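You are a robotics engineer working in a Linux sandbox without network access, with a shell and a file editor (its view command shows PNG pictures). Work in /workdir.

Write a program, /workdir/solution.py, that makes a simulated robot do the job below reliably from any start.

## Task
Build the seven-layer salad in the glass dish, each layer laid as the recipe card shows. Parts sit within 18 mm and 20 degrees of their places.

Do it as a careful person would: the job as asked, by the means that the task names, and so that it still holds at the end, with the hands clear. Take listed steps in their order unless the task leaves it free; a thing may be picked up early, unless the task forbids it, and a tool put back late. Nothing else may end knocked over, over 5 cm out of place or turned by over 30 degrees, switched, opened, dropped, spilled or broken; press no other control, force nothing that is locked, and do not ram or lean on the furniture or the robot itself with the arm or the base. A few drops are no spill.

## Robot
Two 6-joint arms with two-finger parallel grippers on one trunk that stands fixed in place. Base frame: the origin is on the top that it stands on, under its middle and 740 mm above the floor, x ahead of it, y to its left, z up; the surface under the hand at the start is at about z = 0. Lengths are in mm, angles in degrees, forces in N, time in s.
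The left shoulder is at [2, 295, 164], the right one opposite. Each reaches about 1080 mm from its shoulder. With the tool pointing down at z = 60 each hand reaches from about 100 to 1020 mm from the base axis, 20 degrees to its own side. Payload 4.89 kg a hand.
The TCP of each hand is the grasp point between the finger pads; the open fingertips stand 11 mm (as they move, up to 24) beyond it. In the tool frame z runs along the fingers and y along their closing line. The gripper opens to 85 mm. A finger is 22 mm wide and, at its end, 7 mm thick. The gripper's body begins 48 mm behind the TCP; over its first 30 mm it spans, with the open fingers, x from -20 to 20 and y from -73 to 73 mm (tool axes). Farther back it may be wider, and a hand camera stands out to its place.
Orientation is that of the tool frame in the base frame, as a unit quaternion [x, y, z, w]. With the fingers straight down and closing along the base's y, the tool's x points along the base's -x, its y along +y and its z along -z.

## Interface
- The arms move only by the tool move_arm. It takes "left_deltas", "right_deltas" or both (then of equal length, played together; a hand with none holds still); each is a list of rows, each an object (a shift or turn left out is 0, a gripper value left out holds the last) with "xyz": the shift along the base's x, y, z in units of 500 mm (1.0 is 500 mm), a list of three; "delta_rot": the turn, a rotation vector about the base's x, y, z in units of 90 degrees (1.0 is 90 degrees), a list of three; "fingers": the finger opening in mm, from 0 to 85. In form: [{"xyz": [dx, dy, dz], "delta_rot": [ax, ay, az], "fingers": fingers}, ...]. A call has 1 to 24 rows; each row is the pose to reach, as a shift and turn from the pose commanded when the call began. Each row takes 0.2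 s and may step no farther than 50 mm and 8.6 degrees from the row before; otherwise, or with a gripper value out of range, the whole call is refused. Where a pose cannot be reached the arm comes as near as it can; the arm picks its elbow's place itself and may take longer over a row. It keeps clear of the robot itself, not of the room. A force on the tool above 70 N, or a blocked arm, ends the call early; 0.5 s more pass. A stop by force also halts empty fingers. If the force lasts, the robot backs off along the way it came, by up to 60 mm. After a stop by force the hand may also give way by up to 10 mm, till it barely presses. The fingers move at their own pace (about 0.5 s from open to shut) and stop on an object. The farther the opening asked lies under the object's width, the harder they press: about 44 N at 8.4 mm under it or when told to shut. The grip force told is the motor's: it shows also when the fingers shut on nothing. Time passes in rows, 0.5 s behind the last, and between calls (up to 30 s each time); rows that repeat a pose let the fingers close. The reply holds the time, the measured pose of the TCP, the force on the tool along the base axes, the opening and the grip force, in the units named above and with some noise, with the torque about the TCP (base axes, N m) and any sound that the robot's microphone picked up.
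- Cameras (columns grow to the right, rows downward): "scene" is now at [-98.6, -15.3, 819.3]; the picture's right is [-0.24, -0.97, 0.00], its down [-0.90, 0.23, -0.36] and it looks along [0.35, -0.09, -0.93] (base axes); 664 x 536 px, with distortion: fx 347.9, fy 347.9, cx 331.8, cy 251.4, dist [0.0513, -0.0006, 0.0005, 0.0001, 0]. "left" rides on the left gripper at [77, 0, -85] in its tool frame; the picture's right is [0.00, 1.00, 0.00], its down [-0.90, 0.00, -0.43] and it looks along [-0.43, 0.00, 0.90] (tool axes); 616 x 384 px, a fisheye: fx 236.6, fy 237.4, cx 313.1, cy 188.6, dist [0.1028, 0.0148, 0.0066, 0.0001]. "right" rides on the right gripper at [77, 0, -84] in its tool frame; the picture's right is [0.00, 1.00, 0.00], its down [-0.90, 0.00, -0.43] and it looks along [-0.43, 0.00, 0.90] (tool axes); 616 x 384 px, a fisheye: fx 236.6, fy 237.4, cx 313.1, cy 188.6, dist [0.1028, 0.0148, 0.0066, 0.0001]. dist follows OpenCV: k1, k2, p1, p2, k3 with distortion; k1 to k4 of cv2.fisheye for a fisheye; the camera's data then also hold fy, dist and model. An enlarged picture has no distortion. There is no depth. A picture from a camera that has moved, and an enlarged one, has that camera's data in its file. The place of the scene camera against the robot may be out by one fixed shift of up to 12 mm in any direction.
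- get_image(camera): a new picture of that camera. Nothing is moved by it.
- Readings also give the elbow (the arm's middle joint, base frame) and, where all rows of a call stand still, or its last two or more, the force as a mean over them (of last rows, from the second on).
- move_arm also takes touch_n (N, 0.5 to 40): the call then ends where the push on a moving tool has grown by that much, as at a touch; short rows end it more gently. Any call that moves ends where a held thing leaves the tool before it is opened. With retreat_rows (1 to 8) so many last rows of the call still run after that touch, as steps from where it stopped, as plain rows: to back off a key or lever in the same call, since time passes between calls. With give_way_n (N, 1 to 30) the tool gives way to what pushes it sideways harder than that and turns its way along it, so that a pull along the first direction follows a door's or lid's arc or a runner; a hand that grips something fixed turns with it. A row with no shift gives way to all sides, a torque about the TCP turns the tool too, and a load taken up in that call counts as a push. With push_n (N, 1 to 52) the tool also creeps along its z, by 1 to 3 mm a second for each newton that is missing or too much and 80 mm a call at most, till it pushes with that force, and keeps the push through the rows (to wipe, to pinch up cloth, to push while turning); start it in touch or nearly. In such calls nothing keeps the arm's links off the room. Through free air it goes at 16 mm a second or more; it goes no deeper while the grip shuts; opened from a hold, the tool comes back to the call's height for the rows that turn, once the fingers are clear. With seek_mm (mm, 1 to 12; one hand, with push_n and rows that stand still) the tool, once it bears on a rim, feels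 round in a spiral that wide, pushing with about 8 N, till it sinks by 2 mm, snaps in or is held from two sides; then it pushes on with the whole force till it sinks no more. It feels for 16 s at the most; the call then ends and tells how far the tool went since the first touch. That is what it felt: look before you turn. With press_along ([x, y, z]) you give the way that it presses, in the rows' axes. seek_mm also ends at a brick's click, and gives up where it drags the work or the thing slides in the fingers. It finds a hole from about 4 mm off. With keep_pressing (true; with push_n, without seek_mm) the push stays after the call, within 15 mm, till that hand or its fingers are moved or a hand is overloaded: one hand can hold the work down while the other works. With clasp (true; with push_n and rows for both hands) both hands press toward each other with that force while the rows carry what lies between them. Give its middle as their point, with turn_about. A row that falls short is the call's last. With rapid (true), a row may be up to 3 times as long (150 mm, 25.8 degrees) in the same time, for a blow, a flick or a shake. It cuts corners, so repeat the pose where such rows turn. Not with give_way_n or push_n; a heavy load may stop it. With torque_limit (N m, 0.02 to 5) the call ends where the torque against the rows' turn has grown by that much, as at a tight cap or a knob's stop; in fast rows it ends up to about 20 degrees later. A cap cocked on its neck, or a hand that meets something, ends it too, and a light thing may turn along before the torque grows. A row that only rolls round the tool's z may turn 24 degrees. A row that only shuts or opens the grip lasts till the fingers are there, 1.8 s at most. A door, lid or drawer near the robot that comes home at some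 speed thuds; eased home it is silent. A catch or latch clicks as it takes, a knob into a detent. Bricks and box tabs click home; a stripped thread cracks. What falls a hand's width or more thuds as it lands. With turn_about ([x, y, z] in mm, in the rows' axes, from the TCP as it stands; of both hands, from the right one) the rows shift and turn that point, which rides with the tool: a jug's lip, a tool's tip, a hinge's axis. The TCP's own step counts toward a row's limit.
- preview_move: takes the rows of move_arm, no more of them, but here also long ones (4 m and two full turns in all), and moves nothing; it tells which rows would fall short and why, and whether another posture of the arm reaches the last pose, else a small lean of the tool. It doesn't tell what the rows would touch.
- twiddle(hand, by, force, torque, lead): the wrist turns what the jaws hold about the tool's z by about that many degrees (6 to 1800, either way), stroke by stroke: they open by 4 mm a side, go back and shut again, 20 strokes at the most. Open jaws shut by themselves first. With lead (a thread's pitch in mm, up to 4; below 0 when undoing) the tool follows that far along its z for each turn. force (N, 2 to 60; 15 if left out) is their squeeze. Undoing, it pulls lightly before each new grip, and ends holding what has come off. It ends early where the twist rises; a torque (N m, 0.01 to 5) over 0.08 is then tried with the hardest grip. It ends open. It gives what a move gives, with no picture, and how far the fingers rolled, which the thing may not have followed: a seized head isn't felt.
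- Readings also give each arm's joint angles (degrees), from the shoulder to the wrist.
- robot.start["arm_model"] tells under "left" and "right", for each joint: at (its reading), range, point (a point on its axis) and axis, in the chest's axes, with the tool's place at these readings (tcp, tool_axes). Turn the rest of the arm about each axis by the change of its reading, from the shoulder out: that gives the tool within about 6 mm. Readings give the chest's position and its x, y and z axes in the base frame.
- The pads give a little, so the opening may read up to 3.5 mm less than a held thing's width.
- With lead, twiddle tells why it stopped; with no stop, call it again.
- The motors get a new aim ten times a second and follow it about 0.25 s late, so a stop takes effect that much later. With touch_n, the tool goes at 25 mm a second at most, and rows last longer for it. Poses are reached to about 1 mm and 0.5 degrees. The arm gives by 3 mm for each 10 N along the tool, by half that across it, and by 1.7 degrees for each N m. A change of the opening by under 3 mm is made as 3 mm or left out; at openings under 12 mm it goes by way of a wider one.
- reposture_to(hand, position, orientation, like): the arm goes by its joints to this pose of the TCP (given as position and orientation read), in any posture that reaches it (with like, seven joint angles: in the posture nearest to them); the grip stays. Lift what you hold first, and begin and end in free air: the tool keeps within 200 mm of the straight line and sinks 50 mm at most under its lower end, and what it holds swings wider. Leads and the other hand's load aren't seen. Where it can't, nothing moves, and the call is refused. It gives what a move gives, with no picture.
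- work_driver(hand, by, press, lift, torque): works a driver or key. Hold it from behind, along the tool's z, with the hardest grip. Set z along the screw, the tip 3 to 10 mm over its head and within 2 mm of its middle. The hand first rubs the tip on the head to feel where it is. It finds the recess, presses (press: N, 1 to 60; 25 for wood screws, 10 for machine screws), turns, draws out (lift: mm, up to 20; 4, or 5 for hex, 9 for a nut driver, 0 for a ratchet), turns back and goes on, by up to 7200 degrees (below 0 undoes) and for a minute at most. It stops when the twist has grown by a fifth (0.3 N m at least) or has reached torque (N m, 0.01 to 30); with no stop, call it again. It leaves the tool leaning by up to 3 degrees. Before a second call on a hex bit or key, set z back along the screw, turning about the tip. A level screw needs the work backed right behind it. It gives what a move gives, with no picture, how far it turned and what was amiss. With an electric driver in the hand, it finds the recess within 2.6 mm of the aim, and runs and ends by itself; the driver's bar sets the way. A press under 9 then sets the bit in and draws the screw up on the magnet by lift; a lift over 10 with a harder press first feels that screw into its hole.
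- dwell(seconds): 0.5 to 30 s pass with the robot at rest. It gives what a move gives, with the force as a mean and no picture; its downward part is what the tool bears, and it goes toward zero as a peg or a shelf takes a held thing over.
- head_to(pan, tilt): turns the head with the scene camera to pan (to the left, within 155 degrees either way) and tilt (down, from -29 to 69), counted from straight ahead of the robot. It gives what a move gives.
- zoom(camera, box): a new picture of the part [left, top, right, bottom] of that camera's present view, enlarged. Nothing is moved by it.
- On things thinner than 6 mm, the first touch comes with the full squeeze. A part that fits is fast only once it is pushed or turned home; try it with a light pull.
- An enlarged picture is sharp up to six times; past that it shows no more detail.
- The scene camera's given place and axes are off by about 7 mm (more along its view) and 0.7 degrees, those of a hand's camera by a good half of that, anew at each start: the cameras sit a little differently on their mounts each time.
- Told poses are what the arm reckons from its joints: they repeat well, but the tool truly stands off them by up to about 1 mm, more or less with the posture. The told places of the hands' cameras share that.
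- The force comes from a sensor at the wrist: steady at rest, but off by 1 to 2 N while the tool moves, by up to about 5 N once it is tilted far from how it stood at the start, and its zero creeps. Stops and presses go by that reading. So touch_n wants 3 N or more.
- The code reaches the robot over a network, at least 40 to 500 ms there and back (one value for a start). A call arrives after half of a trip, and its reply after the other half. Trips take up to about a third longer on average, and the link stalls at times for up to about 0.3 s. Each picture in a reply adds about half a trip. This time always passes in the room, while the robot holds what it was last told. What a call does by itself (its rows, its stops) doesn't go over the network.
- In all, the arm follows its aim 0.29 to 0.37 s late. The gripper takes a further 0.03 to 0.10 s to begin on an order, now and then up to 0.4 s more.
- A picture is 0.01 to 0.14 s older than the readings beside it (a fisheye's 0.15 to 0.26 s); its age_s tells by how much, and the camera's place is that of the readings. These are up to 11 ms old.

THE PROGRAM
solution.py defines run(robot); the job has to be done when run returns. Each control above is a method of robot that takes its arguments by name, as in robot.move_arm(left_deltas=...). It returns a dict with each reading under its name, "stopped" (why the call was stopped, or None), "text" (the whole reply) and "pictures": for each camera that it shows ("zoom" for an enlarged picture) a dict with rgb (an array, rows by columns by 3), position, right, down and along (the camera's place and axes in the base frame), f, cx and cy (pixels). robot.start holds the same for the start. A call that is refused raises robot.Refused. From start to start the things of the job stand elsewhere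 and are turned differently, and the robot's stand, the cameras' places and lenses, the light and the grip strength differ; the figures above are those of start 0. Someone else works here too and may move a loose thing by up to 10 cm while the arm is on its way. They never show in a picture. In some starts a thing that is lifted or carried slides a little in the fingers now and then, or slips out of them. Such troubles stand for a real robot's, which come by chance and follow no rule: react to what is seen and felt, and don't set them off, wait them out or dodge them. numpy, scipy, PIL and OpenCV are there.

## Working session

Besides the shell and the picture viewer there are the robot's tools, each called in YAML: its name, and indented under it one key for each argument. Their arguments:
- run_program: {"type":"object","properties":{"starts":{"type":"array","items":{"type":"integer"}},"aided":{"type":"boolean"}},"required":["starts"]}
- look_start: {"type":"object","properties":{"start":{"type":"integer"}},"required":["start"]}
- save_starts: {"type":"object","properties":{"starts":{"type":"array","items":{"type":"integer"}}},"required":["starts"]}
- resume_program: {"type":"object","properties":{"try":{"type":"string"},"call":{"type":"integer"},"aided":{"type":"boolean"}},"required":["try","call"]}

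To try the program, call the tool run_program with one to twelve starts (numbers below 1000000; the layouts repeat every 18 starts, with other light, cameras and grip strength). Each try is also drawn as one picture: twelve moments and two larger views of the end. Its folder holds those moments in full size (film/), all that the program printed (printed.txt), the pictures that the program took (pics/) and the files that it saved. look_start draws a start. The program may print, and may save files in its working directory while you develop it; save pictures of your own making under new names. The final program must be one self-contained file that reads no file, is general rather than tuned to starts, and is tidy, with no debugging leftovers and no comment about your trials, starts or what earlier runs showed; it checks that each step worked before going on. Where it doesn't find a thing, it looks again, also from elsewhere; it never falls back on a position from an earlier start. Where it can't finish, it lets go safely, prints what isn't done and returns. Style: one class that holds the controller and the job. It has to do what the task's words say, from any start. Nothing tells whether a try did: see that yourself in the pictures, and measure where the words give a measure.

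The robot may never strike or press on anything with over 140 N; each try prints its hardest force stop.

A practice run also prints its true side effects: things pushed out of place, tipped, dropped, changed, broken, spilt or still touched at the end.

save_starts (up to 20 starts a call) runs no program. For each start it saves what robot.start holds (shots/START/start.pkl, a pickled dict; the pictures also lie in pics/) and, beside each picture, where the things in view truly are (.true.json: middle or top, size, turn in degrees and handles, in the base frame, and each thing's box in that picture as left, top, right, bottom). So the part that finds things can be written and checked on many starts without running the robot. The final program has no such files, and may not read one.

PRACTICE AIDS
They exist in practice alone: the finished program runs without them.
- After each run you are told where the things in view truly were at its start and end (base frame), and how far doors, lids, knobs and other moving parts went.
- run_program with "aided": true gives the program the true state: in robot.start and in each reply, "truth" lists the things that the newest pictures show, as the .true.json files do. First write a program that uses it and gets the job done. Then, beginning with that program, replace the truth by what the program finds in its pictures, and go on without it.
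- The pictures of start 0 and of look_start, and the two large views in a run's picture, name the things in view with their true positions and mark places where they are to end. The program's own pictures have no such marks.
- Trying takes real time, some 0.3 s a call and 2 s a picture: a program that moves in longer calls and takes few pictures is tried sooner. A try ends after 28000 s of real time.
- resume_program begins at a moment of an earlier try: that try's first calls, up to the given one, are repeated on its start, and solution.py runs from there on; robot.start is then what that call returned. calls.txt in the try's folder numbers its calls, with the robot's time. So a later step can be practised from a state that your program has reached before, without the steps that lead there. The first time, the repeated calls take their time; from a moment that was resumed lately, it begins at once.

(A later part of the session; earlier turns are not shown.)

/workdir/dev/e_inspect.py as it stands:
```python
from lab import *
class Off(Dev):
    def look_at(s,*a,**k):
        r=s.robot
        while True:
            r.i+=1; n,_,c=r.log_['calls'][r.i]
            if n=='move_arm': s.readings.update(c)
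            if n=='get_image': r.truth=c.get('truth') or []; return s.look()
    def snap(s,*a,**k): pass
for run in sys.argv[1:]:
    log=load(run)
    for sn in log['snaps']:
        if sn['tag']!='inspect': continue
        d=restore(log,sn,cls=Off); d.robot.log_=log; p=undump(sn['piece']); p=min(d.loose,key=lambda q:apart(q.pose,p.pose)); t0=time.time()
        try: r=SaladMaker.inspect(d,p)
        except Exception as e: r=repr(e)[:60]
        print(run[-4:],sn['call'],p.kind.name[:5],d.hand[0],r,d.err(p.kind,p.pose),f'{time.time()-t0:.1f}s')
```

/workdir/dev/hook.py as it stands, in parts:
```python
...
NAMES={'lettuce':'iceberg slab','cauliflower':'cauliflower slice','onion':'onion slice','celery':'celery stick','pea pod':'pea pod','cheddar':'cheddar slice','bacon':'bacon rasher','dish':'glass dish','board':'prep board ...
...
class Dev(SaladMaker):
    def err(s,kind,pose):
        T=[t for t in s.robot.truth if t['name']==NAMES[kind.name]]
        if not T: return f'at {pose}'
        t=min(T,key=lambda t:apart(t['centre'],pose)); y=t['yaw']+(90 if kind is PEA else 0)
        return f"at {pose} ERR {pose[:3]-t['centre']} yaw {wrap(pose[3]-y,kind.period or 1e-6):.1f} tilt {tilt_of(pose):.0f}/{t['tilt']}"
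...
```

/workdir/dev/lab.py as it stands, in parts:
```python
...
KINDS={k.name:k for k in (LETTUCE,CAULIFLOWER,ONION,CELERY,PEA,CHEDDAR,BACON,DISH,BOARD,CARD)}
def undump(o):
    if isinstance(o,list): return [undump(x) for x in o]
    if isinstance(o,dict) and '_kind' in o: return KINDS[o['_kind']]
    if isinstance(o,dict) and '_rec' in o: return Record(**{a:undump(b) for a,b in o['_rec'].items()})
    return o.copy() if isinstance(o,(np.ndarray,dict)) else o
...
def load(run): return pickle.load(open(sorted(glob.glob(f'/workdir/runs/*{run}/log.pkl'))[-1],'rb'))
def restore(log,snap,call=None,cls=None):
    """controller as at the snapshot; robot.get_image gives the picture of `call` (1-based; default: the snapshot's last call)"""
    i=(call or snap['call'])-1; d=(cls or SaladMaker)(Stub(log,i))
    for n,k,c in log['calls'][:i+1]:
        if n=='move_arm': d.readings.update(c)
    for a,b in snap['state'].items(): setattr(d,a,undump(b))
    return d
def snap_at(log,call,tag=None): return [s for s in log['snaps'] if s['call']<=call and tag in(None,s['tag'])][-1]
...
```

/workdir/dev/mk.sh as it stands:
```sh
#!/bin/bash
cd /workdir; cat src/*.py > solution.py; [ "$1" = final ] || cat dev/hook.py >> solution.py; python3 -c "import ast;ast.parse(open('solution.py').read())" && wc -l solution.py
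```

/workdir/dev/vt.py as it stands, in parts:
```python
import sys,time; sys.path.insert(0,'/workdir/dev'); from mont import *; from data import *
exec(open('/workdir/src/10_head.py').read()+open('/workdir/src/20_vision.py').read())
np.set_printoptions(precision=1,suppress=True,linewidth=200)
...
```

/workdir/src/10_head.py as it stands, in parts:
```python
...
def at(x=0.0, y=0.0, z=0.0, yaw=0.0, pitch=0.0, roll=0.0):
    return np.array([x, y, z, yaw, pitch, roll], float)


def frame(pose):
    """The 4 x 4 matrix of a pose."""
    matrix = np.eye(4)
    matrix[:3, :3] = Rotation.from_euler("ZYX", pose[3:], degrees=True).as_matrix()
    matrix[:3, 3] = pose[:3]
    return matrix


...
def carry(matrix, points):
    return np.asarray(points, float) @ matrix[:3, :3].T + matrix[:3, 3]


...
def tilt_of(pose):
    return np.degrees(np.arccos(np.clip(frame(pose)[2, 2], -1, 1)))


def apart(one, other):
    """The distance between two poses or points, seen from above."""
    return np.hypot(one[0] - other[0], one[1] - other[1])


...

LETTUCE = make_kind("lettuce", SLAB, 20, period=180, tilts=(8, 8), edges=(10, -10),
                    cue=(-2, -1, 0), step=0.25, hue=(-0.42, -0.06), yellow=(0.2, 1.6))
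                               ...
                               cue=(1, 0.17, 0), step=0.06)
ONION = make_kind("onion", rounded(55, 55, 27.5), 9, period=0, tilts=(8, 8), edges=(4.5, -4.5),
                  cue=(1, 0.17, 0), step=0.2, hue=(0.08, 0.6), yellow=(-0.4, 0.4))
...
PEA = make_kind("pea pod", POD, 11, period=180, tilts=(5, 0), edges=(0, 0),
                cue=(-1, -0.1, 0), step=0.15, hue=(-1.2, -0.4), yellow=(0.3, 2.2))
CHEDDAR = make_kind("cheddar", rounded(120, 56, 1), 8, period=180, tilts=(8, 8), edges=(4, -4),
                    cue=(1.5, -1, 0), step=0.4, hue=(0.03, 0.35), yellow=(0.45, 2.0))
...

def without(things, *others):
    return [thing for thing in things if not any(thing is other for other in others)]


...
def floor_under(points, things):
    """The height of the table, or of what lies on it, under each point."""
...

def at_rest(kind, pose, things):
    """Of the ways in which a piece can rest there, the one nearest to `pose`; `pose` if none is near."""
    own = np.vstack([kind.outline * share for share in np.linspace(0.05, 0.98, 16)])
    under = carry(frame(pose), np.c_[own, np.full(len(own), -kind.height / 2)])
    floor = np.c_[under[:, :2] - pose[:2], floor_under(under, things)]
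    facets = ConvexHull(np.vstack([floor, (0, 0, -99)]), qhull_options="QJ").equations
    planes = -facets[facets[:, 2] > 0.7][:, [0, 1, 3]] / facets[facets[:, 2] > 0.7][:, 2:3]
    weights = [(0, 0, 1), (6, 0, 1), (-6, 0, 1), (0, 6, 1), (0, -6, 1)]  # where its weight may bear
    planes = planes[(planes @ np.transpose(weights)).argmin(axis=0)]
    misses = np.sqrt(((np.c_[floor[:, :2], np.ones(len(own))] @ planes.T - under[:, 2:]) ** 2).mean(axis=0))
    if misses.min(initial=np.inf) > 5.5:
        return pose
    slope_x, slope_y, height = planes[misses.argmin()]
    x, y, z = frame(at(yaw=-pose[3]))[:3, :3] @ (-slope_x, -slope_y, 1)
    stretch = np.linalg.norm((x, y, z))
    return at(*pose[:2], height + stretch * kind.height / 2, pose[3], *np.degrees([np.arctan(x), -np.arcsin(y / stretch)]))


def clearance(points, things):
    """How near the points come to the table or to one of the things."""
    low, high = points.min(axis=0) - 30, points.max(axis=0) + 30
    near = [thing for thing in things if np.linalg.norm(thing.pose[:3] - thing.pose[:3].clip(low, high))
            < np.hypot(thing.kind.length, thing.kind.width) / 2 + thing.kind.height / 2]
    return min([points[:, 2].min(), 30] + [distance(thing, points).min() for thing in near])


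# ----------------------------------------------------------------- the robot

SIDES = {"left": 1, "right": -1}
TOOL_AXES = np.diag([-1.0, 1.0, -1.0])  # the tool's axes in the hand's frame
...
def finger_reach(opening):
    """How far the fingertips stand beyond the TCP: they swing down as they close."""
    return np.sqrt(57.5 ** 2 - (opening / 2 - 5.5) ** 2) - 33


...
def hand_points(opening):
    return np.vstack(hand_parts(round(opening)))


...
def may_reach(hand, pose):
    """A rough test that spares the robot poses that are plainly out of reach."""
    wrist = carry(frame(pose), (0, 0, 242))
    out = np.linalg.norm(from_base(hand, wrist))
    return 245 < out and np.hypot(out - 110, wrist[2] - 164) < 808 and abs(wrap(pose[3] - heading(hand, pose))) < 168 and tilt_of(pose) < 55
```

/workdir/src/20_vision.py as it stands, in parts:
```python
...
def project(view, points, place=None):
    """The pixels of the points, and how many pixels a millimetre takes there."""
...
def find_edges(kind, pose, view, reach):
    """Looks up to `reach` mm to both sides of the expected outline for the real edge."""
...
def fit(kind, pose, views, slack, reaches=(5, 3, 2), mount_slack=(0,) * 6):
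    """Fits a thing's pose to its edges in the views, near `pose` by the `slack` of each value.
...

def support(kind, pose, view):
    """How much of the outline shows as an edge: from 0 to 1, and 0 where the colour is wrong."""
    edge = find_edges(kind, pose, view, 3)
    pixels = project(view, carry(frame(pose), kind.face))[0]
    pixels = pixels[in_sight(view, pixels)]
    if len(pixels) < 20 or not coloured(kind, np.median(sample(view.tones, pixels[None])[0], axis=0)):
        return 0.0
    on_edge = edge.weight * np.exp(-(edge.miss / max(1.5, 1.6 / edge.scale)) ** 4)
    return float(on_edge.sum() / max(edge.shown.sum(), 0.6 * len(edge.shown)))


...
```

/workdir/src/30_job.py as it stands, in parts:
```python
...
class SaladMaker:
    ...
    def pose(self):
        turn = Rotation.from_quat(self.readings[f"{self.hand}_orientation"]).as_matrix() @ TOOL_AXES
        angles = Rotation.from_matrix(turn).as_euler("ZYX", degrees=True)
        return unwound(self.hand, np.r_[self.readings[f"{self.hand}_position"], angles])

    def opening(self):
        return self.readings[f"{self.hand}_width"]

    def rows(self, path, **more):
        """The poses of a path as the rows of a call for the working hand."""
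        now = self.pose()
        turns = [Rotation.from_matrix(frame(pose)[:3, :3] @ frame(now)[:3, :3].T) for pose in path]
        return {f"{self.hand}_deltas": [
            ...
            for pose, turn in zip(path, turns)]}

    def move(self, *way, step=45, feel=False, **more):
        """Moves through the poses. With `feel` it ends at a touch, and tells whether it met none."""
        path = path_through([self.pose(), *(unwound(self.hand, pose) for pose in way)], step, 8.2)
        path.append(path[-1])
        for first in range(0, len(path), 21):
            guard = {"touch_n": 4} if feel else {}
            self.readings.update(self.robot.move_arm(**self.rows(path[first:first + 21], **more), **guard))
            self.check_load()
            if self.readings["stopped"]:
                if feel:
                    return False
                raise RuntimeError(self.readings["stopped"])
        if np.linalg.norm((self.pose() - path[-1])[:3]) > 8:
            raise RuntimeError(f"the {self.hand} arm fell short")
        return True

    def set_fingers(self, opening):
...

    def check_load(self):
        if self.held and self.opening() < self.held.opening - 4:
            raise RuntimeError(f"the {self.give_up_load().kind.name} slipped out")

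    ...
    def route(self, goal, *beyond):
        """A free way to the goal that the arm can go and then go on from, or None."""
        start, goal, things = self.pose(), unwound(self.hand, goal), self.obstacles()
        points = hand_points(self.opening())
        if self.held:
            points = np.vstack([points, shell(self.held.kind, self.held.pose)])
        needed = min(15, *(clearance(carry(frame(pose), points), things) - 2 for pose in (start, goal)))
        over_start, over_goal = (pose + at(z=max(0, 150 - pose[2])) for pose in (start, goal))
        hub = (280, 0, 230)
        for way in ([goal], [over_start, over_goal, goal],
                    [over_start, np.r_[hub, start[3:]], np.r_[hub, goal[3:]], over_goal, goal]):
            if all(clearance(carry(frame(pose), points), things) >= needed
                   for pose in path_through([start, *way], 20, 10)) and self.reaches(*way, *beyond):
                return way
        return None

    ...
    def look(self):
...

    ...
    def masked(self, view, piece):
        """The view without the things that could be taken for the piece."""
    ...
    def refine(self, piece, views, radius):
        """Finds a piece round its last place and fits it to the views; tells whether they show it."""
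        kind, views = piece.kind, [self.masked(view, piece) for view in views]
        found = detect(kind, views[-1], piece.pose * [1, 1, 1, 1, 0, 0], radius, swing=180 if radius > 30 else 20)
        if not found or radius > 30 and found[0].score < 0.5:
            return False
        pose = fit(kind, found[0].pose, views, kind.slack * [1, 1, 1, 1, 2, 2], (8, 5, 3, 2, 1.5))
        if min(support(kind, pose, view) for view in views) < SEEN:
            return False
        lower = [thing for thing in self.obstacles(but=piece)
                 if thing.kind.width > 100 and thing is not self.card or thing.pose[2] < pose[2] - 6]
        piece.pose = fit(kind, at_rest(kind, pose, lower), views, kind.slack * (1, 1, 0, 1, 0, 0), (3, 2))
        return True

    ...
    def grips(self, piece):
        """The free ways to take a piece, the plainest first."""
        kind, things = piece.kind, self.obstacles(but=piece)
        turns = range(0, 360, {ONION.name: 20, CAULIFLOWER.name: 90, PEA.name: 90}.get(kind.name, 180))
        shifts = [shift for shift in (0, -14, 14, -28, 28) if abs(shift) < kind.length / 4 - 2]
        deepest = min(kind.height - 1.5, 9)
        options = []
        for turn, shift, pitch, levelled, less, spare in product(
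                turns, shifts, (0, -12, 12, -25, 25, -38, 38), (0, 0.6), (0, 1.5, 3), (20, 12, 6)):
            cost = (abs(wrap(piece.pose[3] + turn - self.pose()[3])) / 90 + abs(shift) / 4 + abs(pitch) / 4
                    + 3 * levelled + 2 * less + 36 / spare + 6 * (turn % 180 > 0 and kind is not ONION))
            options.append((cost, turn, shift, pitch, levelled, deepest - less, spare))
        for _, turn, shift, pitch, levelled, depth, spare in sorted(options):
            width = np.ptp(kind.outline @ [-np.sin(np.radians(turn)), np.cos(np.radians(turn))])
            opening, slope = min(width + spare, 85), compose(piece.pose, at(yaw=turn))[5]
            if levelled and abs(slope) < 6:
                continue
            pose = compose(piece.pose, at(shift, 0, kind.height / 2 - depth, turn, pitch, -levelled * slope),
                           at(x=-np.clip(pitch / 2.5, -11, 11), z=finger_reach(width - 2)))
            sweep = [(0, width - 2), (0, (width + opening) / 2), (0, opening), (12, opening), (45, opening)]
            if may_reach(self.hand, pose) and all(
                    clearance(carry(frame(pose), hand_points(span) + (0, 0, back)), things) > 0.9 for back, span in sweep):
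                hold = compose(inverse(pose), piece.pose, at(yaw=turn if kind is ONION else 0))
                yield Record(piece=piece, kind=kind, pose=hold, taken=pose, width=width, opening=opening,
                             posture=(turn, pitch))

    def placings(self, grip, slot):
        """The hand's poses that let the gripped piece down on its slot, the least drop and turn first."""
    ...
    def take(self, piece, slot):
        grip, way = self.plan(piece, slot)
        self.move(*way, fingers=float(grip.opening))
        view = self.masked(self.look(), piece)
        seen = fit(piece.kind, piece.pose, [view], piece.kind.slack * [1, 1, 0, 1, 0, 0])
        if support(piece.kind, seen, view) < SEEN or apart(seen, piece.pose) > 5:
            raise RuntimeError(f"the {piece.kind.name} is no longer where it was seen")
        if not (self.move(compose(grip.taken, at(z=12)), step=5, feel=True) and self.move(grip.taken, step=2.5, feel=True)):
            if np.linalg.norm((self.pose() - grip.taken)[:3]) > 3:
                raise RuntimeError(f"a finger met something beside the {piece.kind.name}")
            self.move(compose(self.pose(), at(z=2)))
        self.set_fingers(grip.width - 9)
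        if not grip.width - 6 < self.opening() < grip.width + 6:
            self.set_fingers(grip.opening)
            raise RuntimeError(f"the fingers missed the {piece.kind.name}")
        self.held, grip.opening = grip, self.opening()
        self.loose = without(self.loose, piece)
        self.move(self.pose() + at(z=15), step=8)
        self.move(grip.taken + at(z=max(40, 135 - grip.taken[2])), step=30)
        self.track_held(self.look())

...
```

```bash
cd /workdir && python3 - <<'EOF'
import re
h=open('src/10_head.py').read()
h=h.replace("weights = [(0, 0, 1), (6, 0, 1), (-6, 0, 1), (0, 6, 1), (0, -6, 1)]","weights = [(0, 0, 1), (3, 0, 1), (-3, 0, 1), (0, 3, 1), (0, -3, 1)]")
h=h.replace('''def without(things''','''def squeeze_for(kind):
    """How far under a piece's width the fingers are sent, and the least force that shows a hold."""
    return (5.7, 0.8) if kind is CHEDDAR else (9, 4)  # cheddar breaks under a firm grip


def without(things''')
open('src/10_head.py','w').write(h)
j=open('src/30_job.py').read()
def rep(a,b):
    global j
    assert j.count(a)==1,(j.count(a),a); j=j.replace(a,b)
rep('''        if self.held and self.opening() < self.held.opening - 4:
            raise''','''        if self.held and not self.holds(self.held.kind):
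            raise''')
rep('''    def check_load(self):''','''    def holds(self, kind):
        """Whether the fingers press on something; a low reading is taken a second time."""
        force, least = f"{self.hand}_finger_force", squeeze_for(kind)[1]
        if self.readings[force] < least:
            self.readings[force] = self.robot.dwell(seconds=0.5)[force]
        return self.readings[force] >= least

    def check_load(self):''')
rep('''        for first in range(0, len(path), 21):
            guard = {"touch_n": 4} if feel else {}
            self.readings.update(self.robot.move_arm(**self.rows(path[first:first + 21], **more), **guard))
''','''        guard = {"touch_n": 4} if feel else {}
        for part in (path[first:first + 21] for first in range(0, len(path), 21)):
            self.readings.update(self.robot.move_arm(**self.rows(part, **more), **guard))
''')
rep('''        if np.linalg.norm((self.pose() - path[-1])[:3]) > 8:
            raise RuntimeError(f"the {self.hand} arm fell short")
''','''            if np.linalg.norm((self.pose() - part[-1])[:3]) > 8:
                raise RuntimeError(f"the {self.hand} arm fell short")
''')
rep('''        self.set_fingers(grip.width - 9)
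        if not grip.width - 6 < self.opening() < grip.width + 6:
''','''        self.set_fingers(grip.width - squeeze_for(piece.kind)[0])
        if not (self.holds(piece.kind) and abs(self.opening() - grip.width) < 7.5):
''')
rep("        self.held, grip.opening = grip, self.opening()\n","        self.held = grip\n")
rep('''        for _, turn, shift, pitch, levelled, depth, spare in sorted(options):
''','''        beside = without(things, *self.boards)
        for room, (_, turn, shift, pitch, levelled, depth, spare) in product((5, 0), sorted(options)):
''')
rep('''            if may_reach(self.hand, pose) and all(
                    clearance(carry(frame(pose), hand_points(span) + (0, 0, back)), things) > 0.9 for back, span in sweep):
''','''            swept = (carry(frame(pose), hand_points(span) + (0, 0, back)) for back, span in sweep)
            if may_reach(self.hand, pose) and all(
                    min(points[:, 2].min(), clearance(points, self.boards), clearance(points, beside) - room) > 0.9
                    for points in swept):
''')
rep("finger_reach(width - 2)))","finger_reach(width - 3)))")
rep("sweep = [(0, width - 2),","sweep = [(0, width - 3),")
rep("posture=(turn, pitch))","posture=(turn, pitch))")
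rep("needed = min(15, *(clearance(","needed = min(15, *(clearance(")
open('src/30_job.py','w').write(j)
h=open('src/10_head.py').read()
h=h.replace('''    """How near the points come to the table or to one of the things."""''','''    """How near the points come to one of the things, 30 mm at the most."""''')
h=h.replace("return min([points[:, 2].min(), 30] + [distance","return min([30] + [distance")
h=h.replace('''def clearance(points, things):''','''def room_round(points, things):''')
h=h.replace('''

# ----------------------------------------------------------------- the robot''','''

def clearance(points, things):
    """How near the points come to the table or to one of the things."""
    return min(points[:, 2].min(), room_round(points, things))


# ----------------------------------------------------------------- the robot''')
open('src/10_head.py','w').write(h)
j=open('src/30_job.py').read()
rep("min(points[:, 2].min(), clearance(points, self.boards), clearance(points, beside) - room) > 0.9\n                    for points in swept):","min(clearance(points, self.boards), room_round(points, beside) - room) > 0.9 for points in swept):")
open('src/30_job.py','w').write(j)
EOF
cd dev; python3 e_inspect.py 011_start1009 011_start1010 011_start1012 011_start1015 | awk '{k=$1 $3 int($8/20) int($9/20)} !(k in s) {s[k]=1; print}' | grep -v "tilt 0/0" | cut -c1-140
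cat > e_plan.py <<'EOF'
from lab import *
log=load(sys.argv[1]); sn=snap_at(log,int(sys.argv[2]),'plan'); d=restore(log,sn); p=undump(sn['piece']); p=min(d.loose,key=lambda q:apart(q.pose,p.pose)); t0=time.time()
for i,g in zip(range(int(sys.argv[3]) if len(sys.argv)>3 else 4),d.grips(p)): print(g.taken,g.pose,g.opening,[x[2].round(0) for x in d.placings(g,sn['slot'])],f'{time.time()-t0:.1f}s')
EOF
python3 e_plan.py 011_start1010 112 6
```

```text
1009 24 lettu l True at [404.3 488.3  19.7  85.    2.3  -6.3] ERR [-0.7  0.3 -1.3] yaw 0.0 tilt 7/18 0.7s
1010 24 lettu l True at [431.  340.3  21.9  51.1   7.7   8.9] ERR [ 0.  -0.7 -0.1] yaw 0.1 tilt 12/11 0.6s
1010 417 chedd r True at [ 432.8 -280.7   14.8  -76.5    3.1  -17.2] ERR [ 0.8 -0.7 -0.2] yaw -0.5 tilt 17/17 0.4s
1010 507 chedd l True at [ 442.6 -278.3   11.6  -87.     0.   -17.5] ERR [-0.4 -1.3 -0.4] yaw -1.0 tilt 17/17 0.4s
1012 24 lettu l True at [356.2 306.5  21.  -33.    7.7  -7.1] ERR [0.2 0.5 0. ] yaw 0.0 tilt 10/10 0.5s
1012 146 onion r True at [ 247.3 -213.8   13.5    0.     0.7  -20.6] ERR [1.3 1.2 0.5] yaw -0.0 tilt 21/19 0.5s
[246.2 134.8  34.7 -77.7   0.    0. ] [ -0.    0.  -16.7  90.    0.   -0. ] 79.93643914892071 [np.float64(58.0)] 0.1s
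[246.2 134.8  34.7 102.3  -0.   -0. ] [ -0.    0.  -16.7 -90.    0.   -0. ] 79.93643914892071 [np.float64(58.0)] 0.1s
[246.2 134.8  34.7 -77.7   0.    0. ] [ -0.    0.  -16.7  90.    0.   -0. ] 71.93643914892071 [np.float64(58.0)] 0.1s
[246.2 134.8  34.7 102.3  -0.   -0. ] [ -0.    0.  -16.7 -90.    0.   -0. ] 71.93643914892071 [np.float64(58.0)] 0.2s
[246.3 134.2  35.3 -77.7 -12.    0. ] [ -4.2   0.  -16.8  90.    0.   12. ] 79.93643914892071 [np.float64(61.0)] 0.2s
[246.2 134.8  36.2 -77.7   0.    0. ] [ -0.    0.  -18.2  90.    0.   -0. ] 79.93643914892071 [np.float64(58.0)] 0.2s
```

```bash
cd /workdir && python3 - <<'EOF'
h=open('src/10_head.py').read()
i=h.index('def at_rest(');k=h.index('def room_round(')
h=h[:i]+'''def rests(kind, pose, things):
    """The poses in which a piece can rest about there, flat or leaning on an edge."""
    own = np.vstack([kind.outline * share for share in np.linspace(0.05, 0.98, 16)])
    under = carry(frame(pose), np.c_[own, np.full(len(own), -kind.height / 2)])
    floor = np.c_[under[:, :2] - pose[:2], floor_under(under, things)]
    facets = ConvexHull(np.vstack([floor, (0, 0, -99)]), qhull_options="QJ").equations
    facets = facets[facets[:, 2] > 0.7]
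    planes = -facets[:, [0, 1, 3]] / facets[:, 2:3]
    weights = [(0, 0, 1), (3, 0, 1), (-3, 0, 1), (0, 3, 1), (0, -3, 1)]  # where its weight may bear
    for slope_x, slope_y, height in np.unique(planes[(planes @ np.transpose(weights)).argmin(axis=0)].round(2), axis=0):
        x, y, z = frame(at(yaw=-pose[3]))[:3, :3] @ (-slope_x, -slope_y, 1)
        stretch = np.linalg.norm((x, y, z))
        tilts = np.degrees([np.arctan(x), -np.arcsin(y / stretch)])
        yield at(*pose[:2], height + stretch * kind.height / 2, pose[3], *tilts)


'''+h[k:]
open('src/10_head.py','w').write(h)
j=open('src/30_job.py').read()
a='''        piece.pose = fit(kind, at_rest(kind, pose, lower), views, kind.slack * (1, 1, 0, 1, 0, 0), (3, 2))
'''
b='''        poses = [fit(kind, rest, views, kind.slack * (1, 1, 0, 1, 0, 0)) for rest in rests(kind, pose, lower)] + [pose]
        scores = [np.mean([support(kind, pose, view, 1.0) for view in views]) for pose in poses]
        self.dbg = (poses, scores)
        scores[-1] -= 0.15  # a pose that nothing known bears has to fit clearly better
        piece.pose = poses[np.argmax(scores)]
'''
assert a in j; open('src/30_job.py','w').write(j.replace(a,b))
v=open('src/20_vision.py').read()
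v=v.replace("def support(kind, pose, view):","def support(kind, pose, view, band=1.5):").replace("max(1.5, 1.6 / edge.scale)","max(band, band / edge.scale)")
open('src/20_vision.py','w').write(v)
e=open('dev/e_inspect.py').read()
open('dev/e_inspect2.py','w').write(e.replace("f'{time.time()-t0:.1f}s')","'|',*[f'z{q[2]:.0f} t{tilt_of(q):.0f} {c:.2f};' for q,c in zip(*getattr(d,'dbg',([],[])))])").replace("d.err(p.kind,p.pose)","d.err(p.kind,p.pose).split('ERR')[-1]"))
EOF
cd dev; python3 e_inspect2.py 011_start1009 011_start1010 011_start1012 011_start1015 010_start1013 | awk '$3!="chedd" || !($1 in s) {if($3=="chedd") s[$1]=1; print}' | sed 's/ True//; s/  */ /g' | cut -c1-140
```

```text
1009 24 lettu l [ 0.3 -0.4 0. ] yaw -0.3 tilt 17/18 | z21 t17 0.62; z20 t4 0.43;
1009 38 lettu l [ 0.9 0.5 -0.3] yaw 0.3 tilt 15/16 | z20 t15 0.66; z20 t8 0.46;
1009 52 lettu l [0.6 0.3 0.5] yaw -0.1 tilt 14/15 | z19 t14 0.63; z19 t7 0.49;
1009 82 cauli l [ 0.3 -0.2 0. ] yaw 1.2 tilt 0/0 | z18 t0 0.94; z19 t1 0.80;
1009 127 cauli r [0.1 0. 0. ] yaw 0.2 tilt 0/0 | z18 t0 0.95; z19 t2 0.81;
1009 157 onion r [ 0.2 -0.5 3.4] yaw 0.0 tilt 2/0 | z16 t0 0.54; z20 t2 0.62;
1009 191 onion l [-0.5 -0.3 2.7] yaw -0.0 tilt 4/0 | z42 t0 0.71; z46 t4 0.72;
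1009 197 onion l [-0.6 -0.1 3. ] yaw 0.0 tilt 7/0 | z16 t0 0.60; z20 t7 0.63;
1009 227 onion l [-0.6 -0.2 2.9] yaw 0.0 tilt 5/0 | z42 t0 0.67; z46 t5 0.70;
1009 233 celer l [-0. 0.3 0. ] yaw 0.6 tilt 0/0 | z18 t0 0.87; z19 t0 0.74;
1009 266 celer r [0.5 0.2 0. ] yaw -0.0 tilt 0/0 | z18 t0 0.80; z19 t0 0.68;
1009 310 pea p r [ 1.4 0.2 -0.5] yaw -0.1 tilt 0/0 | z18 t0 0.66; z19 t1 0.57;
1009 340 pea p r [ 0.2 -0.2 -0.5] yaw -0.5 tilt 0/0 | z18 t0 0.64; z19 t1 0.55;
1009 374 pea p l [-0.3 -0.3 -0.5] yaw 0.7 tilt 0/0 | z18 t0 0.65; z18 t1 0.52;
1009 404 chedd l [-0.2 -0.5 0. ] yaw 0.3 tilt 0/0 | z16 t0 0.91; z17 t1 0.78;
1010 24 lettu l [ 0. -0.7 -0.1] yaw 0.2 tilt 12/11 | z22 t12 0.55; z22 t0 0.37; z23 t9 0.50;
1010 70 lettu r [ 1.2 -0.5 1.7] yaw -0.6 tilt 3/0 | z16 t0 0.75; z18 t3 0.76;
1010 76 cauli r [0.4 0.3 0. ] yaw -0.6 tilt 0/0 | z18 t0 0.85; z18 t3 0.76;
1010 106 cauli r [ 0.2 -0.2 0. ] yaw -0.7 tilt 0/0 | z18 t0 0.86; z19 t0 0.73;
1010 122 cauli l [-0. -0.2 0. ] yaw 0.5 tilt 0/0 | z18 t0 0.93; z18 t2 0.80;
1010 133 cauli l [ 0.1 -0.3 0. ] yaw 0.6 tilt 0/0 | z18 t0 0.91; z18 t2 0.80;
1010 163 onion l [-0.6 -0.1 2.4] yaw -0.0 tilt 9/0 | z16 t0 0.43; z19 t9 0.57;
1010 197 onion r [ 0.1 -0.5 3. ] yaw 0.0 tilt 4/0 | z42 t0 0.57; z46 t4 0.67;
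1010 203 onion r [-0.2 -0.9 3.8] yaw 0.0 tilt 7/0 | z16 t0 0.45; z21 t7 0.48;
1010 237 onion l [-0.7 -0.6 2.6] yaw 0.0 tilt 4/0 | z42 t0 0.58; z46 t4 0.68;
1010 243 onion l [-0.6 -0.4 2. ] yaw -0.0 tilt 4/0 | z42 t0 0.54; z45 t4 0.58;
1010 249 celer l [-0.2 -0.6 0. ] yaw 0.3 tilt 0/0 | z18 t0 0.87; z19 t0 0.74;
1010 283 celer r [ 0.5 -0.1 0. ] yaw 0.0 tilt 0/0 | z18 t0 0.85; z18 t1 0.70;
1010 317 pea p l [ 2.2 -0.5 -0.5] yaw -0.3 tilt 0/0 | z18 t0 0.66; z19 t1 0.56;
1010 347 pea p l [-0.9 -0.9 -0.5] yaw -0.2 tilt 0/0 | z18 t0 0.63; z19 t4 0.58;
1010 377 pea p l [-0.1 -0.5 -0.5] yaw -0.0 tilt 0/0 | z18 t0 0.65; z18 t1 0.51;
1010 411 pea p r [0.7 0.4 0.5] yaw -1.0 tilt 0/0 | z64 t0 0.58; z66 t2 0.51;
1010 417 chedd r [ 0.7 -0.7 -0.2] yaw -0.4 tilt 17/17 | z15 t17 0.78; z17 t21 0.75;
1012 24 lettu l [ 0.2 0.4 -0. ] yaw -0.0 tilt 10/10 | z21 t10 0.71; z22 t8 0.58;
1012 50 lettu r [-0.4 -0.4 -0. ] yaw -1.1 tilt 0/0 | z10 t0 0.71; z11 t10 0.70;
1012 80 lettu r [-0.7 0.3 -0. ] yaw -1.1 tilt 0/0 | z16 t0 0.79; z17 t4 0.70;
1012 86 cauli r [ 0.2 -0.2 0. ] yaw -0.0 tilt 0/0 | z18 t0 0.80; z18 t3 0.69;
1012 116 cauli r [ 0. -0.2 0. ] yaw -0.9 tilt 0/0 | z18 t0 0.74; z18 t2 0.59;
1012 146 onion r [1.3 1.2 0.5] yaw -0.0 tilt 21/19 | z14 t21 0.60; z17 t23 0.54;
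1012 180 onion l [ 0.1 -0.1 2.4] yaw -0.0 tilt 3/0 | z42 t0 0.69; z45 t3 0.71;
1012 186 onion l [-0.6 0.3 3.7] yaw 0.0 tilt 2/0 | z16 t0 0.55; z21 t2 0.62;
1012 216 celer l [0.9 1.5 0. ] yaw -0.2 tilt 0/0 | z18 t0 0.91; z18 t1 0.76;
1012 250 celer r [ 0.4 -0.3 0. ] yaw -1.1 tilt 0/0 | z18 t0 0.82; z17 t0 0.70;
1012 292 pea p l [ 0.1 -0.3 -0.5] yaw 0.5 tilt 0/0 | z18 t0 0.65; z19 t0 0.56;
1012 340 pea p l [ 0.4 -0.3 -0.5] yaw -0.7 tilt 0/0 | z18 t0 0.60; z19 t2 0.51;
1012 377 pea p r [-2.1 2.2 2.5] yaw -0.6 tilt 2/0 | z18 t0 0.53; z20 t37 0.41; z21 t2 0.54;
1012 418 pea p r [-0.2 0.6 0.5] yaw -1.8 tilt 0/0 | z64 t0 0.59; z66 t1 0.50;
1012 424 chedd r [-0.5 -0.2 0. ] yaw -0.9 tilt 0/0 | z16 t0 0.68; z15 t2 0.59;
1015 24 lettu l [-1.6 0.2 2. ] yaw 0.1 tilt 3/0 | z22 t0 0.51; z24 t3 0.55;
1015 54 cauli l [-0.5 0.4 0. ] yaw 0.6 tilt 0/0 | z18 t0 0.92; z19 t1 0.82;
1015 84 cauli l [-1.5 -0.2 0. ] yaw 0.3 tilt 0/0 | z18 t0 0.93; z19 t2 0.81;
1015 114 cauli r [-0.4 -0.5 0. ] yaw 0.6 tilt 0/0 | z18 t0 0.69; z19 t1 0.63;
1015 144 onion r [-0.3 0.4 3.4] yaw -0.0 tilt 3/0 | z16 t0 0.55; z20 t3 0.65;
1015 178 onion l [-1.1 1.3 3. ] yaw -0.0 tilt 6/0 | z42 t0 0.60; z46 t6 0.67;
1015 184 onion l [-1.5 1.1 3.1] yaw -0.0 tilt 7/0 | z16 t0 0.51; z20 t7 0.57;
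1015 218 onion r [ 1.6 0.1 -0.5] yaw -0.0 tilt 0/0 | z42 t0 0.68; z45 t1 0.66;
1015 224 onion r [-0.2 1.1 3.3] yaw 0.0 tilt 4/0 | z42 t0 0.62; z46 t4 0.67;
1015 230 celer r [0.7 0.8 0. ] yaw -0.5 tilt 0/0 | z18 t0 0.86; z19 t1 0.72;
1015 252 celer l [-0.5 0. 0. ] yaw -0.4 tilt 0/0 | z18 t0 0.80; z17 t1 0.69;
1015 286 celer r [0.4 1.7 0. ] yaw 0.6 tilt 0/0 | z18 t0 0.79; z18 t0 0.65;
1015 300 celer r [0.7 2.5 0. ] yaw 0.5 tilt 0/0 | z18 t0 0.83; z17 t0 0.69;
1015 330 pea p r [-0.7 0.2 -0.5] yaw 0.5 tilt 0/0 | z18 t0 0.62; z19 t2 0.51;
1015 364 pea p l [-0.2 0.8 -0.5] yaw 0.4 tilt 0/0 | z18 t0 0.65; z18 t2 0.52;
1015 394 pea p l [-0.2 0.9 -0.5] yaw 1.1 tilt 0/0 | z18 t0 0.67; z18 t4 0.54;
1015 428 chedd r [0.2 0. 0. ] yaw 0.0 tilt 0/0 | z16 t0 0.92; z17 t1 0.83;
1013 24 lettu l [-1. -0.5 0. ] yaw -0.4 tilt 0/0 | z22 t0 0.76; z23 t6 0.65;
1013 54 lettu r [0.8 0. 0. ] yaw 0.1 tilt 0/0 | z23 t19 0.50; z22 t0 0.66; z24 t2 0.61;
1013 83 cauli r [-0.1 0.6 0. ] yaw 0.1 tilt 0/0 | z18 t0 0.95; z18 t1 0.81;
1013 122 cauli r [-0.2 0.6 0. ] yaw 0.3 tilt 0/0 | z18 t0 0.91; z19 t0 0.79;
1013 165 cauli l [-0.1 -0.4 0. ] yaw -0.1 tilt 0/0 | z18 t0 0.73; z19 t2 0.62;
1013 194 cauli l [-1.1 0.6 0. ] yaw -0.6 tilt 0/0 | z18 t0 0.74; z18 t3 0.62;
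1013 241 cauli l [-1. 0.3 0. ] yaw -0.2 tilt 0/0 | z18 t0 0.78; z19 t3 0.69;
1013 292 cauli r [-0.1 0.4 0. ] yaw 1.0 tilt 0/0 | z18 t0 0.84; z17 t2 0.70;
1013 328 onion r [-0.5 0.8 2.7] yaw 0.0 tilt 3/0 | z16 t0 0.63; z20 t3 0.70;
1013 375 onion l [-0. 1.2 1.9] yaw -0.0 tilt 3/0 | z16 t0 0.53; z19 t3 0.56;
1013 414 onion l [ 0.5 1.3 -0.5] yaw -0.0 tilt 0/0 | z16 t0 0.49; z20 t4 0.46;
1013 443 celer l [-1.3 0.4 0. ] yaw -0.4 tilt 0/0 | z18 t0 0.82; z19 t0 0.67;
1013 472 celer l [-0.5 1.3 0. ] yaw -0.8 tilt 0/0 | z18 t0 0.86; z18 t0 0.70;
1013 505 pea p r [ 0.1 0.9 -0.5] yaw -0.1 tilt 0/0 | z18 t0 0.60; z20 t0 0.56;
1013 537 pea p l [ 1.3 0.7 -0.5] yaw 0.5 tilt 0/0 | z18 t0 0.65; z18 t2 0.55;
1013 588 pea p l [ 0.9 -0.2 -0.5] yaw -1.1 tilt 0/0 | z18 t0 0.64; z18 t1 0.47;
1013 628 pea p r [-0. 0.2 -0.5] yaw 0.2 tilt 0/0 | z18 t0 0.67; z26 t11 0.65;
1013 635 pea p l KeyError('left') [ 1.8 -4.5 9.3] yaw -0.2 tilt 0/0 |
1013 638 pea p r [-0.1 -0.2 -0.5] yaw 0.5 tilt 0/0 | z18 t0 0.67; z28 t6 0.59;
1013 645 pea p l KeyError('left') [ 1.9 -1.3 5.4] yaw 2.8 tilt 11/0 |
1013 648 pea p r IndexError('list index out of range') [-0.1 0.2 -0.5] yaw 0.2 tilt 0/0 | z18 t0 0.65; z28 t4 0.59;
```

```bash
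cd /workdir/dev && cat > e_model.py <<'EOF'
from lab import *
import copy
S={}
for run in sys.argv[1:]:
    log=load(run)
    for sn in log['snaps']:
        if sn['tag']!='plan': continue
        p=undump(sn['piece']); k=p.kind
        if k not in(ONION,LETTUCE,PEA): continue
        idx=[i+1 for i in range(sn['call']) if log['calls'][i][0]=='get_image'][-2:]
        V=[]
        for c in idx: d=restore(log,sn,c); V.append(d.masked(d.look(),min(d.loose,key=lambda q:apart(q.pose,p.pose))))
        T=[t for t in d.robot.truth if t['name']==NAMES[k.name]]; t=min(T,key=lambda t:apart(t['centre'],p.pose))
        if t['tilt']>1: continue
        S.setdefault(k.name,[]).append((at(*p.pose[:2],(12 if t['centre'][2]>12 else 0)+k.height/2,p.pose[3]),V,t))
for n,L in S.items():
    k=KINDS[n]; print(n,len(L))
    A=[];B=[]
    for pose,V,t in L:
        pose=fit(k,pose,V,k.slack*(1,1,0,1,0,0))
        for v in V:
            e=find_edges(k,pose,v,3); M=frame(pose); px=project(v,carry(M,e.points))[0]
            miss=((e.found-px)*e.out).sum(1)/e.scale
            dz=((project(v,carry(M,e.points+(0,0,1)))[0]-px)*e.out).sum(1)/e.scale
            dr=((project(v,carry(M,e.points+np.c_[k.normals,np.zeros(96)]))[0]-px)*e.out).sum(1)/e.scale
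            eye=carry(np.linalg.inv(M),v.place[:3,3]); near=((eye[:2]-k.outline)*k.normals).sum(1)>0
            w=e.weight*(np.abs(miss)<2.5)
            A.append(w[:,None]*np.c_[dr*~near,dr*near,dz*~near,dz*near]); B.append(w*miss)
    A=np.vstack(A);B=np.concatenate(B); x=np.linalg.lstsq(A,B,rcond=None)[0]; print(' dr far, dr near, dz far, dz near',x, B.std(),(B-A@x).std())
    A2=np.c_[A[:,0]+A[:,1],A[:,2:]]; x=np.linalg.lstsq(A2,B,rcond=None)[0]; print(' dr, dz far, dz near',x,(B-A2@x).std())
EOF
python3 e_model.py 011_start1009 011_start1010 011_start1012 011_start1015 010_start1013
```

```text
onion 10
 dr far, dr near, dz far, dz near [ 1.2  1.2 -0.9  4. ] 0.7118245378945764 0.6376529781951801
 dr, dz far, dz near [ 1.2 -0.9  4.1] 0.6376629875292825
pea pod 15
 dr far, dr near, dz far, dz near [ 0.2 -0.   0.7 -0. ] 0.8832332107647418 0.8569355318680016
 dr, dz far, dz near [0.2 0.9 0.7] 0.8576008612059226
lettuce 4
 dr far, dr near, dz far, dz near [ 0.6  0.2 -0.6  1.9] 0.8270538708509916 0.7963090748394493
 dr, dz far, dz near [ 0.4 -0.2  3.7] 0.8016253025530249
```

```bash
cd /workdir && sed -i 's/rounded(55, 55, 27.5), 9, period=0, tilts=(8, 8), edges=(4.5, -4.5)/rounded(57, 57, 28.5), 9, period=0, tilts=(8, 8), edges=(4, -0.5)/; s/tilts=(8, 8), edges=(10, -10)/tilts=(8, 8), edges=(10, -7.5)/' src/10_head.py && cd dev && python3 e_inspect2.py 011_start1009 011_start1010 011_start1012 011_start1015 | grep "onion\|lettu" | sed 's/ True//; s/  */ /g' | cut -c1-110 | awk 'NR%2==1'; cd ..; sed -i '/self.dbg = /d' src/30_job.py; sed -i 's/scores\[-1\] -= 0.15 /scores[-1] -= 0.2 /' src/30_job.py; dev/mk.sh
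```

```text
1009 24 lettu l [-0. -0.2 -0.3] yaw 0.1 tilt 19/18 | z21 t19 0.63; z21 t19 0.62; z23 t20 0.62;
1009 52 lettu l [0.4 0.4 0.1] yaw -0.1 tilt 15/15 | z18 t15 0.66; z18 t15 0.64; z22 t18 0.64;
1009 191 onion l [-0. -0.5 -0.5] yaw -0.0 tilt 0/0 | z42 t0 0.90; z44 t4 0.81;
1009 227 onion l [ 0.2 -0.4 -0.5] yaw 0.0 tilt 0/0 | z42 t0 0.87; z44 t4 0.80;
1010 70 lettu r [ 1. -0.8 0. ] yaw -0.7 tilt 0/0 | z16 t0 0.77; z18 t3 0.77;
1010 197 onion r [ 1.2 -0.6 -0.5] yaw 0.0 tilt 0/0 | z42 t0 0.81; z44 t3 0.76;
1010 237 onion l [ 0.3 -0.1 -0.5] yaw 0.0 tilt 0/0 | z42 t0 0.87; z44 t2 0.78;
1012 24 lettu l [ 0. 0.6 -0. ] yaw -0.0 tilt 10/10 | z21 t10 0.69; z22 t9 0.58;
1012 80 lettu r [-0.8 0.3 -0. ] yaw -1.0 tilt 0/0 | z16 t0 0.82; z17 t3 0.72;
1012 180 onion l [ 0.2 -0.7 -0.5] yaw -0.0 tilt 0/0 | z42 t0 0.89; z44 t3 0.77;
1015 24 lettu l [-1.6 0.2 2. ] yaw 0.0 tilt 2/0 | z22 t0 0.51; z24 t2 0.57;
1015 178 onion l [-0.4 0.9 -0.5] yaw -0.0 tilt 0/0 | z42 t0 0.86; z44 t4 0.77;
1015 218 onion r [ 1. 0.5 -0.5] yaw -0.0 tilt 0/0 | z42 t0 0.84; z43 t1 0.74;
1171 solution.py
```

run_program:
  starts: [1013,1009,1011,1014]
  aided: true

```text
start 1013: the program ran to its end; ended at 674 s after 570 calls; force stops 0; side effects: none; picture: runs/013_start1013/film.png
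truly, at the start (base frame, mm): glass dish middle [292.0, -61.0, 40.0], turned 15.0 degrees; iceberg slab middle [439.0, 307.0, 22.0], turned 82.0 degrees; cauliflower slice middle [429.0, 73.0, 18.0], turned 50.0 degrees; cauliflower slice middle [241.0, 93.0, 18.0], turned -104.0 degrees; onion slice middle [402.0, -239.0, 17.0], turned -67.0 degrees; onion slice middle [265.0, -278.0, 17.0], turned 141.0 degrees; celery stick middle [351.0, 118.0, 18.0], turned -94.0 degrees; celery stick middle [266.0, 229.0, 18.0], turned 75.0 degrees; pea pod middle [256.0, -345.0, 18.0], turned -102.0 degrees; pea pod middle [416.0, -378.0, 18.0], turned 15.0 degrees; pea pod middle [262.0, -483.0, 18.0], turned -8.0 degrees; cheddar slice middle [419.0, -491.0, 16.0], turned 145.0 degrees; bacon rasher middle [329.0, -412.0, 16.0], turned -95.0 degrees; bacon rasher middle [49.0, 250.0, 4.0], turned -52.0 degrees; recipe card middle [594.0, -39.0, 133.0], turned -92.0 degrees; prep board middle [327.0, -366.0, 6.0], turned -96.0 degrees
truly, at the end (base frame, mm): glass dish middle [292.0, -61.0, 40.0], turned 15.0 degrees; iceberg slab middle [292.0, -62.0, 16.0], turned 14.0 degrees; cauliflower slice middle [326.0, -51.0, 32.0], turned 14.0 degrees; cauliflower slice middle [257.0, -70.0, 32.0], turned 14.0 degrees; onion slice middle [257.0, -71.0, 42.0], turned -51.0 degrees; onion slice middle [326.0, -51.0, 42.0], turned 155.0 degrees; celery stick middle [285.0, -44.0, 53.0], turned -164.0 degrees; celery stick middle [296.0, -78.0, 53.0], turned 14.0 degrees; pea pod middle [332.0, -50.0, 64.0], turned -165.0 degrees; pea pod middle [251.0, -73.0, 64.0], turned 16.0 degrees; pea pod middle [290.0, -61.0, 64.0], turned 15.0 degrees; cheddar slice middle [291.0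, -60.0, 74.0], turned -164.0 degrees; bacon rasher middle [285.0, -43.0, 82.0], turned -165.0 degrees; bacon rasher middle [295.0, -78.0, 82.0], turned 15.0 degrees
Setback: the celery does not go down into the dish.
Setback: the celery slipped out.
Setback: the pea pod slipped out.

start 1009: the program ran to its end; ended at 664 s after 438 calls; force stops 0; side effects: none; picture: runs/013_start1009/film.png
truly, at the start (base frame, mm): glass dish middle [230.0, 125.0, 40.0], turned -29.0 degrees; iceberg slab middle [405.0, 488.0, 21.0], turned 85.0 degrees; cauliflower slice middle [368.0, 291.0, 18.0], turned -98.0 degrees; cauliflower slice middle [304.0, 387.0, 18.0], turned 90.0 degrees; onion slice middle [395.0, -123.0, 17.0], turned -36.0 degrees; onion slice middle [264.0, -47.0, 17.0], turned -106.0 degrees; celery stick middle [306.0, 507.0, 18.0], turned -84.0 degrees; celery stick middle [242.0, 453.0, 18.0], turned -84.0 degrees; pea pod middle [299.0, -116.0, 18.0], turned -73.0 degrees; pea pod middle [243.0, -146.0, 18.0], turned -179.0 degrees; pea pod middle [245.0, -248.0, 18.0], turned -80.0 degrees; cheddar slice middle [359.0, -227.0, 16.0], turned -171.0 degrees; bacon rasher middle [318.0, -303.0, 12.0], turned 172.0 degrees; bacon rasher middle [162.0, 287.0, 13.0], turned 5.0 degrees; recipe card middle [569.0, 130.0, 133.0], turned -96.0 degrees; prep board middle [291.0, 416.0, 6.0], turned -85.0 degrees
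truly, at the end (base frame, mm): glass dish middle [230.0, 125.0, 40.0], turned -29.0 degrees; iceberg slab middle [230.0, 126.0, 16.0], turned 151.0 degrees; cauliflower slice middle [200.0, 143.0, 32.0], turned -26.0 degrees; cauliflower slice middle [262.0, 107.0, 32.0], turned -31.0 degrees; onion slice middle [199.0, 144.0, 51.0], turned -66.0 degrees; onion slice middle [199.0, 142.0, 42.0], turned -136.0 degrees; celery stick middle [306.0, 507.0, 18.0], turned -84.0 degrees; celery stick middle [242.0, 453.0, 18.0], turned -84.0 degrees; pea pod middle [299.0, -116.0, 18.0], turned -73.0 degrees; pea pod middle [243.0, -146.0, 18.0], turned -179.0 degrees; pea pod middle [245.0, -248.0, 18.0], turned -80.0 degrees; cheddar slice middle [359.0, -227.0, 16.0], turned -171.0 degrees; bacon rasher middle [318.0, -303.0, 12.0], turned 172.0 degrees; bacon rasher middle [162.0, 287.0, 13.0], turned 5.0 degrees
Setback: the onion is not where it was seen.
Not done: the onion layer and those above it.

start 1011: the program ran to its end; ended at 509 s after 444 calls; force stops 0; side effects: none; picture: runs/013_start1011/film.png
truly, at the start (base frame, mm): glass dish middle [289.0, 5.0, 40.0], turned -90.0 degrees; iceberg slab middle [437.0, 331.0, 22.0], turned -32.0 degrees; cauliflower slice middle [384.0, 150.0, 18.0], turned 159.0 degrees; cauliflower slice middle [289.0, 153.0, 18.0], turned -161.0 degrees; onion slice middle [441.0, -191.0, 14.0], turned -78.0 degrees; onion slice middle [330.0, -154.0, 17.0], turned 65.0 degrees; celery stick middle [328.0, 318.0, 18.0], turned -91.0 degrees; celery stick middle [273.0, 312.0, 18.0], turned -89.0 degrees; pea pod middle [226.0, -389.0, 18.0], turned 71.0 degrees; pea pod middle [245.0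, -297.0, 18.0], turned -89.0 degrees; pea pod middle [270.0, -219.0, 18.0], turned -3.0 degrees; cheddar slice middle [437.0, -322.0, 15.0], turned -112.0 degrees; bacon rasher middle [324.0, -304.0, 16.0], turned -90.0 degrees; bacon rasher middle [89.0, 158.0, 4.0], turned 105.0 degrees; recipe card middle [593.0, -11.0, 133.0], turned -92.0 degrees; prep board middle [319.0, 270.0, 6.0], turned -90.0 degrees
truly, at the end (base frame, mm): glass dish middle [289.0, 3.0, 40.0], turned -90.0 degrees; iceberg slab middle [290.0, 4.0, 16.0], turned -90.0 degrees; cauliflower slice middle [289.0, 38.0, 32.0], turned -92.0 degrees; cauliflower slice middle [290.0, -34.0, 32.0], turned -89.0 degrees; onion slice middle [288.0, -32.0, 42.0], turned -97.0 degrees; onion slice middle [289.0, 38.0, 42.0], turned 106.0 degrees; celery stick middle [271.0, 3.0, 53.0], turned -90.0 degrees; celery stick middle [306.0, 5.0, 53.0], turned -90.0 degrees; pea pod middle [289.0, 3.0, 64.0], turned 91.0 degrees; pea pod middle [287.0, -39.0, 64.0], turned -90.0 degrees; pea pod middle [288.0, 49.0, 64.0], turned -90.0 degrees; cheddar slice middle [288.0, 3.0, 74.0], turned -90.0 degrees; bacon rasher middle [307.0, 5.0, 82.0], turned -90.0 degrees; bacon rasher middle [270.0, 2.0, 82.0], turned 90.0 degrees

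start 1014: the program ran to its end; ended at 540 s after 473 calls; force stops 0; side effects: none; picture: runs/013_start1014/film.png
truly, at the start (base frame, mm): glass dish middle [234.0, -50.0, 40.0], turned -97.0 degrees; iceberg slab middle [353.0, 335.0, 22.0], turned -99.0 degrees; cauliflower slice middle [348.0, 200.0, 18.0], turned 170.0 degrees; cauliflower slice middle [202.0, 158.0, 18.0], turned -133.0 degrees; onion slice middle [374.0, -225.0, 17.0], turned 128.0 degrees; onion slice middle [177.0, -251.0, 17.0], turned -56.0 degrees; celery stick middle [283.0, 288.0, 18.0], turned -99.0 degrees; celery stick middle [189.0, 296.0, 18.0], turned -133.0 degrees; pea pod middle [373.0, -295.0, 18.0], turned -96.0 degrees; pea pod middle [198.0, -351.0, 18.0], turned -87.0 degrees; pea pod middle [243.0, -450.0, 18.0], turned 82.0 degrees; cheddar slice middle [373.0, -410.0, 16.0], turned 78.0 degrees; bacon rasher middle [287.0, -272.0, 16.0], turned 88.0 degrees; bacon rasher middle [80.0, 142.0, 10.0], turned -171.0 degrees; recipe card middle [539.0, -17.0, 133.0], turned -90.0 degrees; prep board middle [271.0, -310.0, 6.0], turned -89.0 degrees
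truly, at the end (base frame, mm): glass dish middle [234.0, -50.0, 40.0], turned -97.0 degrees; iceberg slab middle [234.0, -50.0, 16.0], turned -97.0 degrees; cauliflower slice middle [229.0, -86.0, 32.0], turned -98.0 degrees; cauliflower slice middle [238.0, -14.0, 32.0], turned -98.0 degrees; onion slice middle [229.0, -85.0, 42.0], turned 122.0 degrees; onion slice middle [237.0, -13.0, 42.0], turned -63.0 degrees; celery stick middle [251.0, -52.0, 53.0], turned -97.0 degrees; celery stick middle [216.0, -47.0, 53.0], turned -97.0 degrees; pea pod middle [238.0, -8.0, 64.0], turned -97.0 degrees; pea pod middle [227.0, -90.0, 64.0], turned -97.0 degrees; pea pod middle [235.0, -49.0, 64.0], turned 83.0 degrees; cheddar slice middle [234.0, -49.0, 74.0], turned 83.0 degrees; bacon rasher middle [252.0, -52.0, 82.0], turned 83.0 degrees; bacon rasher middle [216.0, -47.0, 82.0], turned -97.0 degrees
Setback: the celery slipped out.
```

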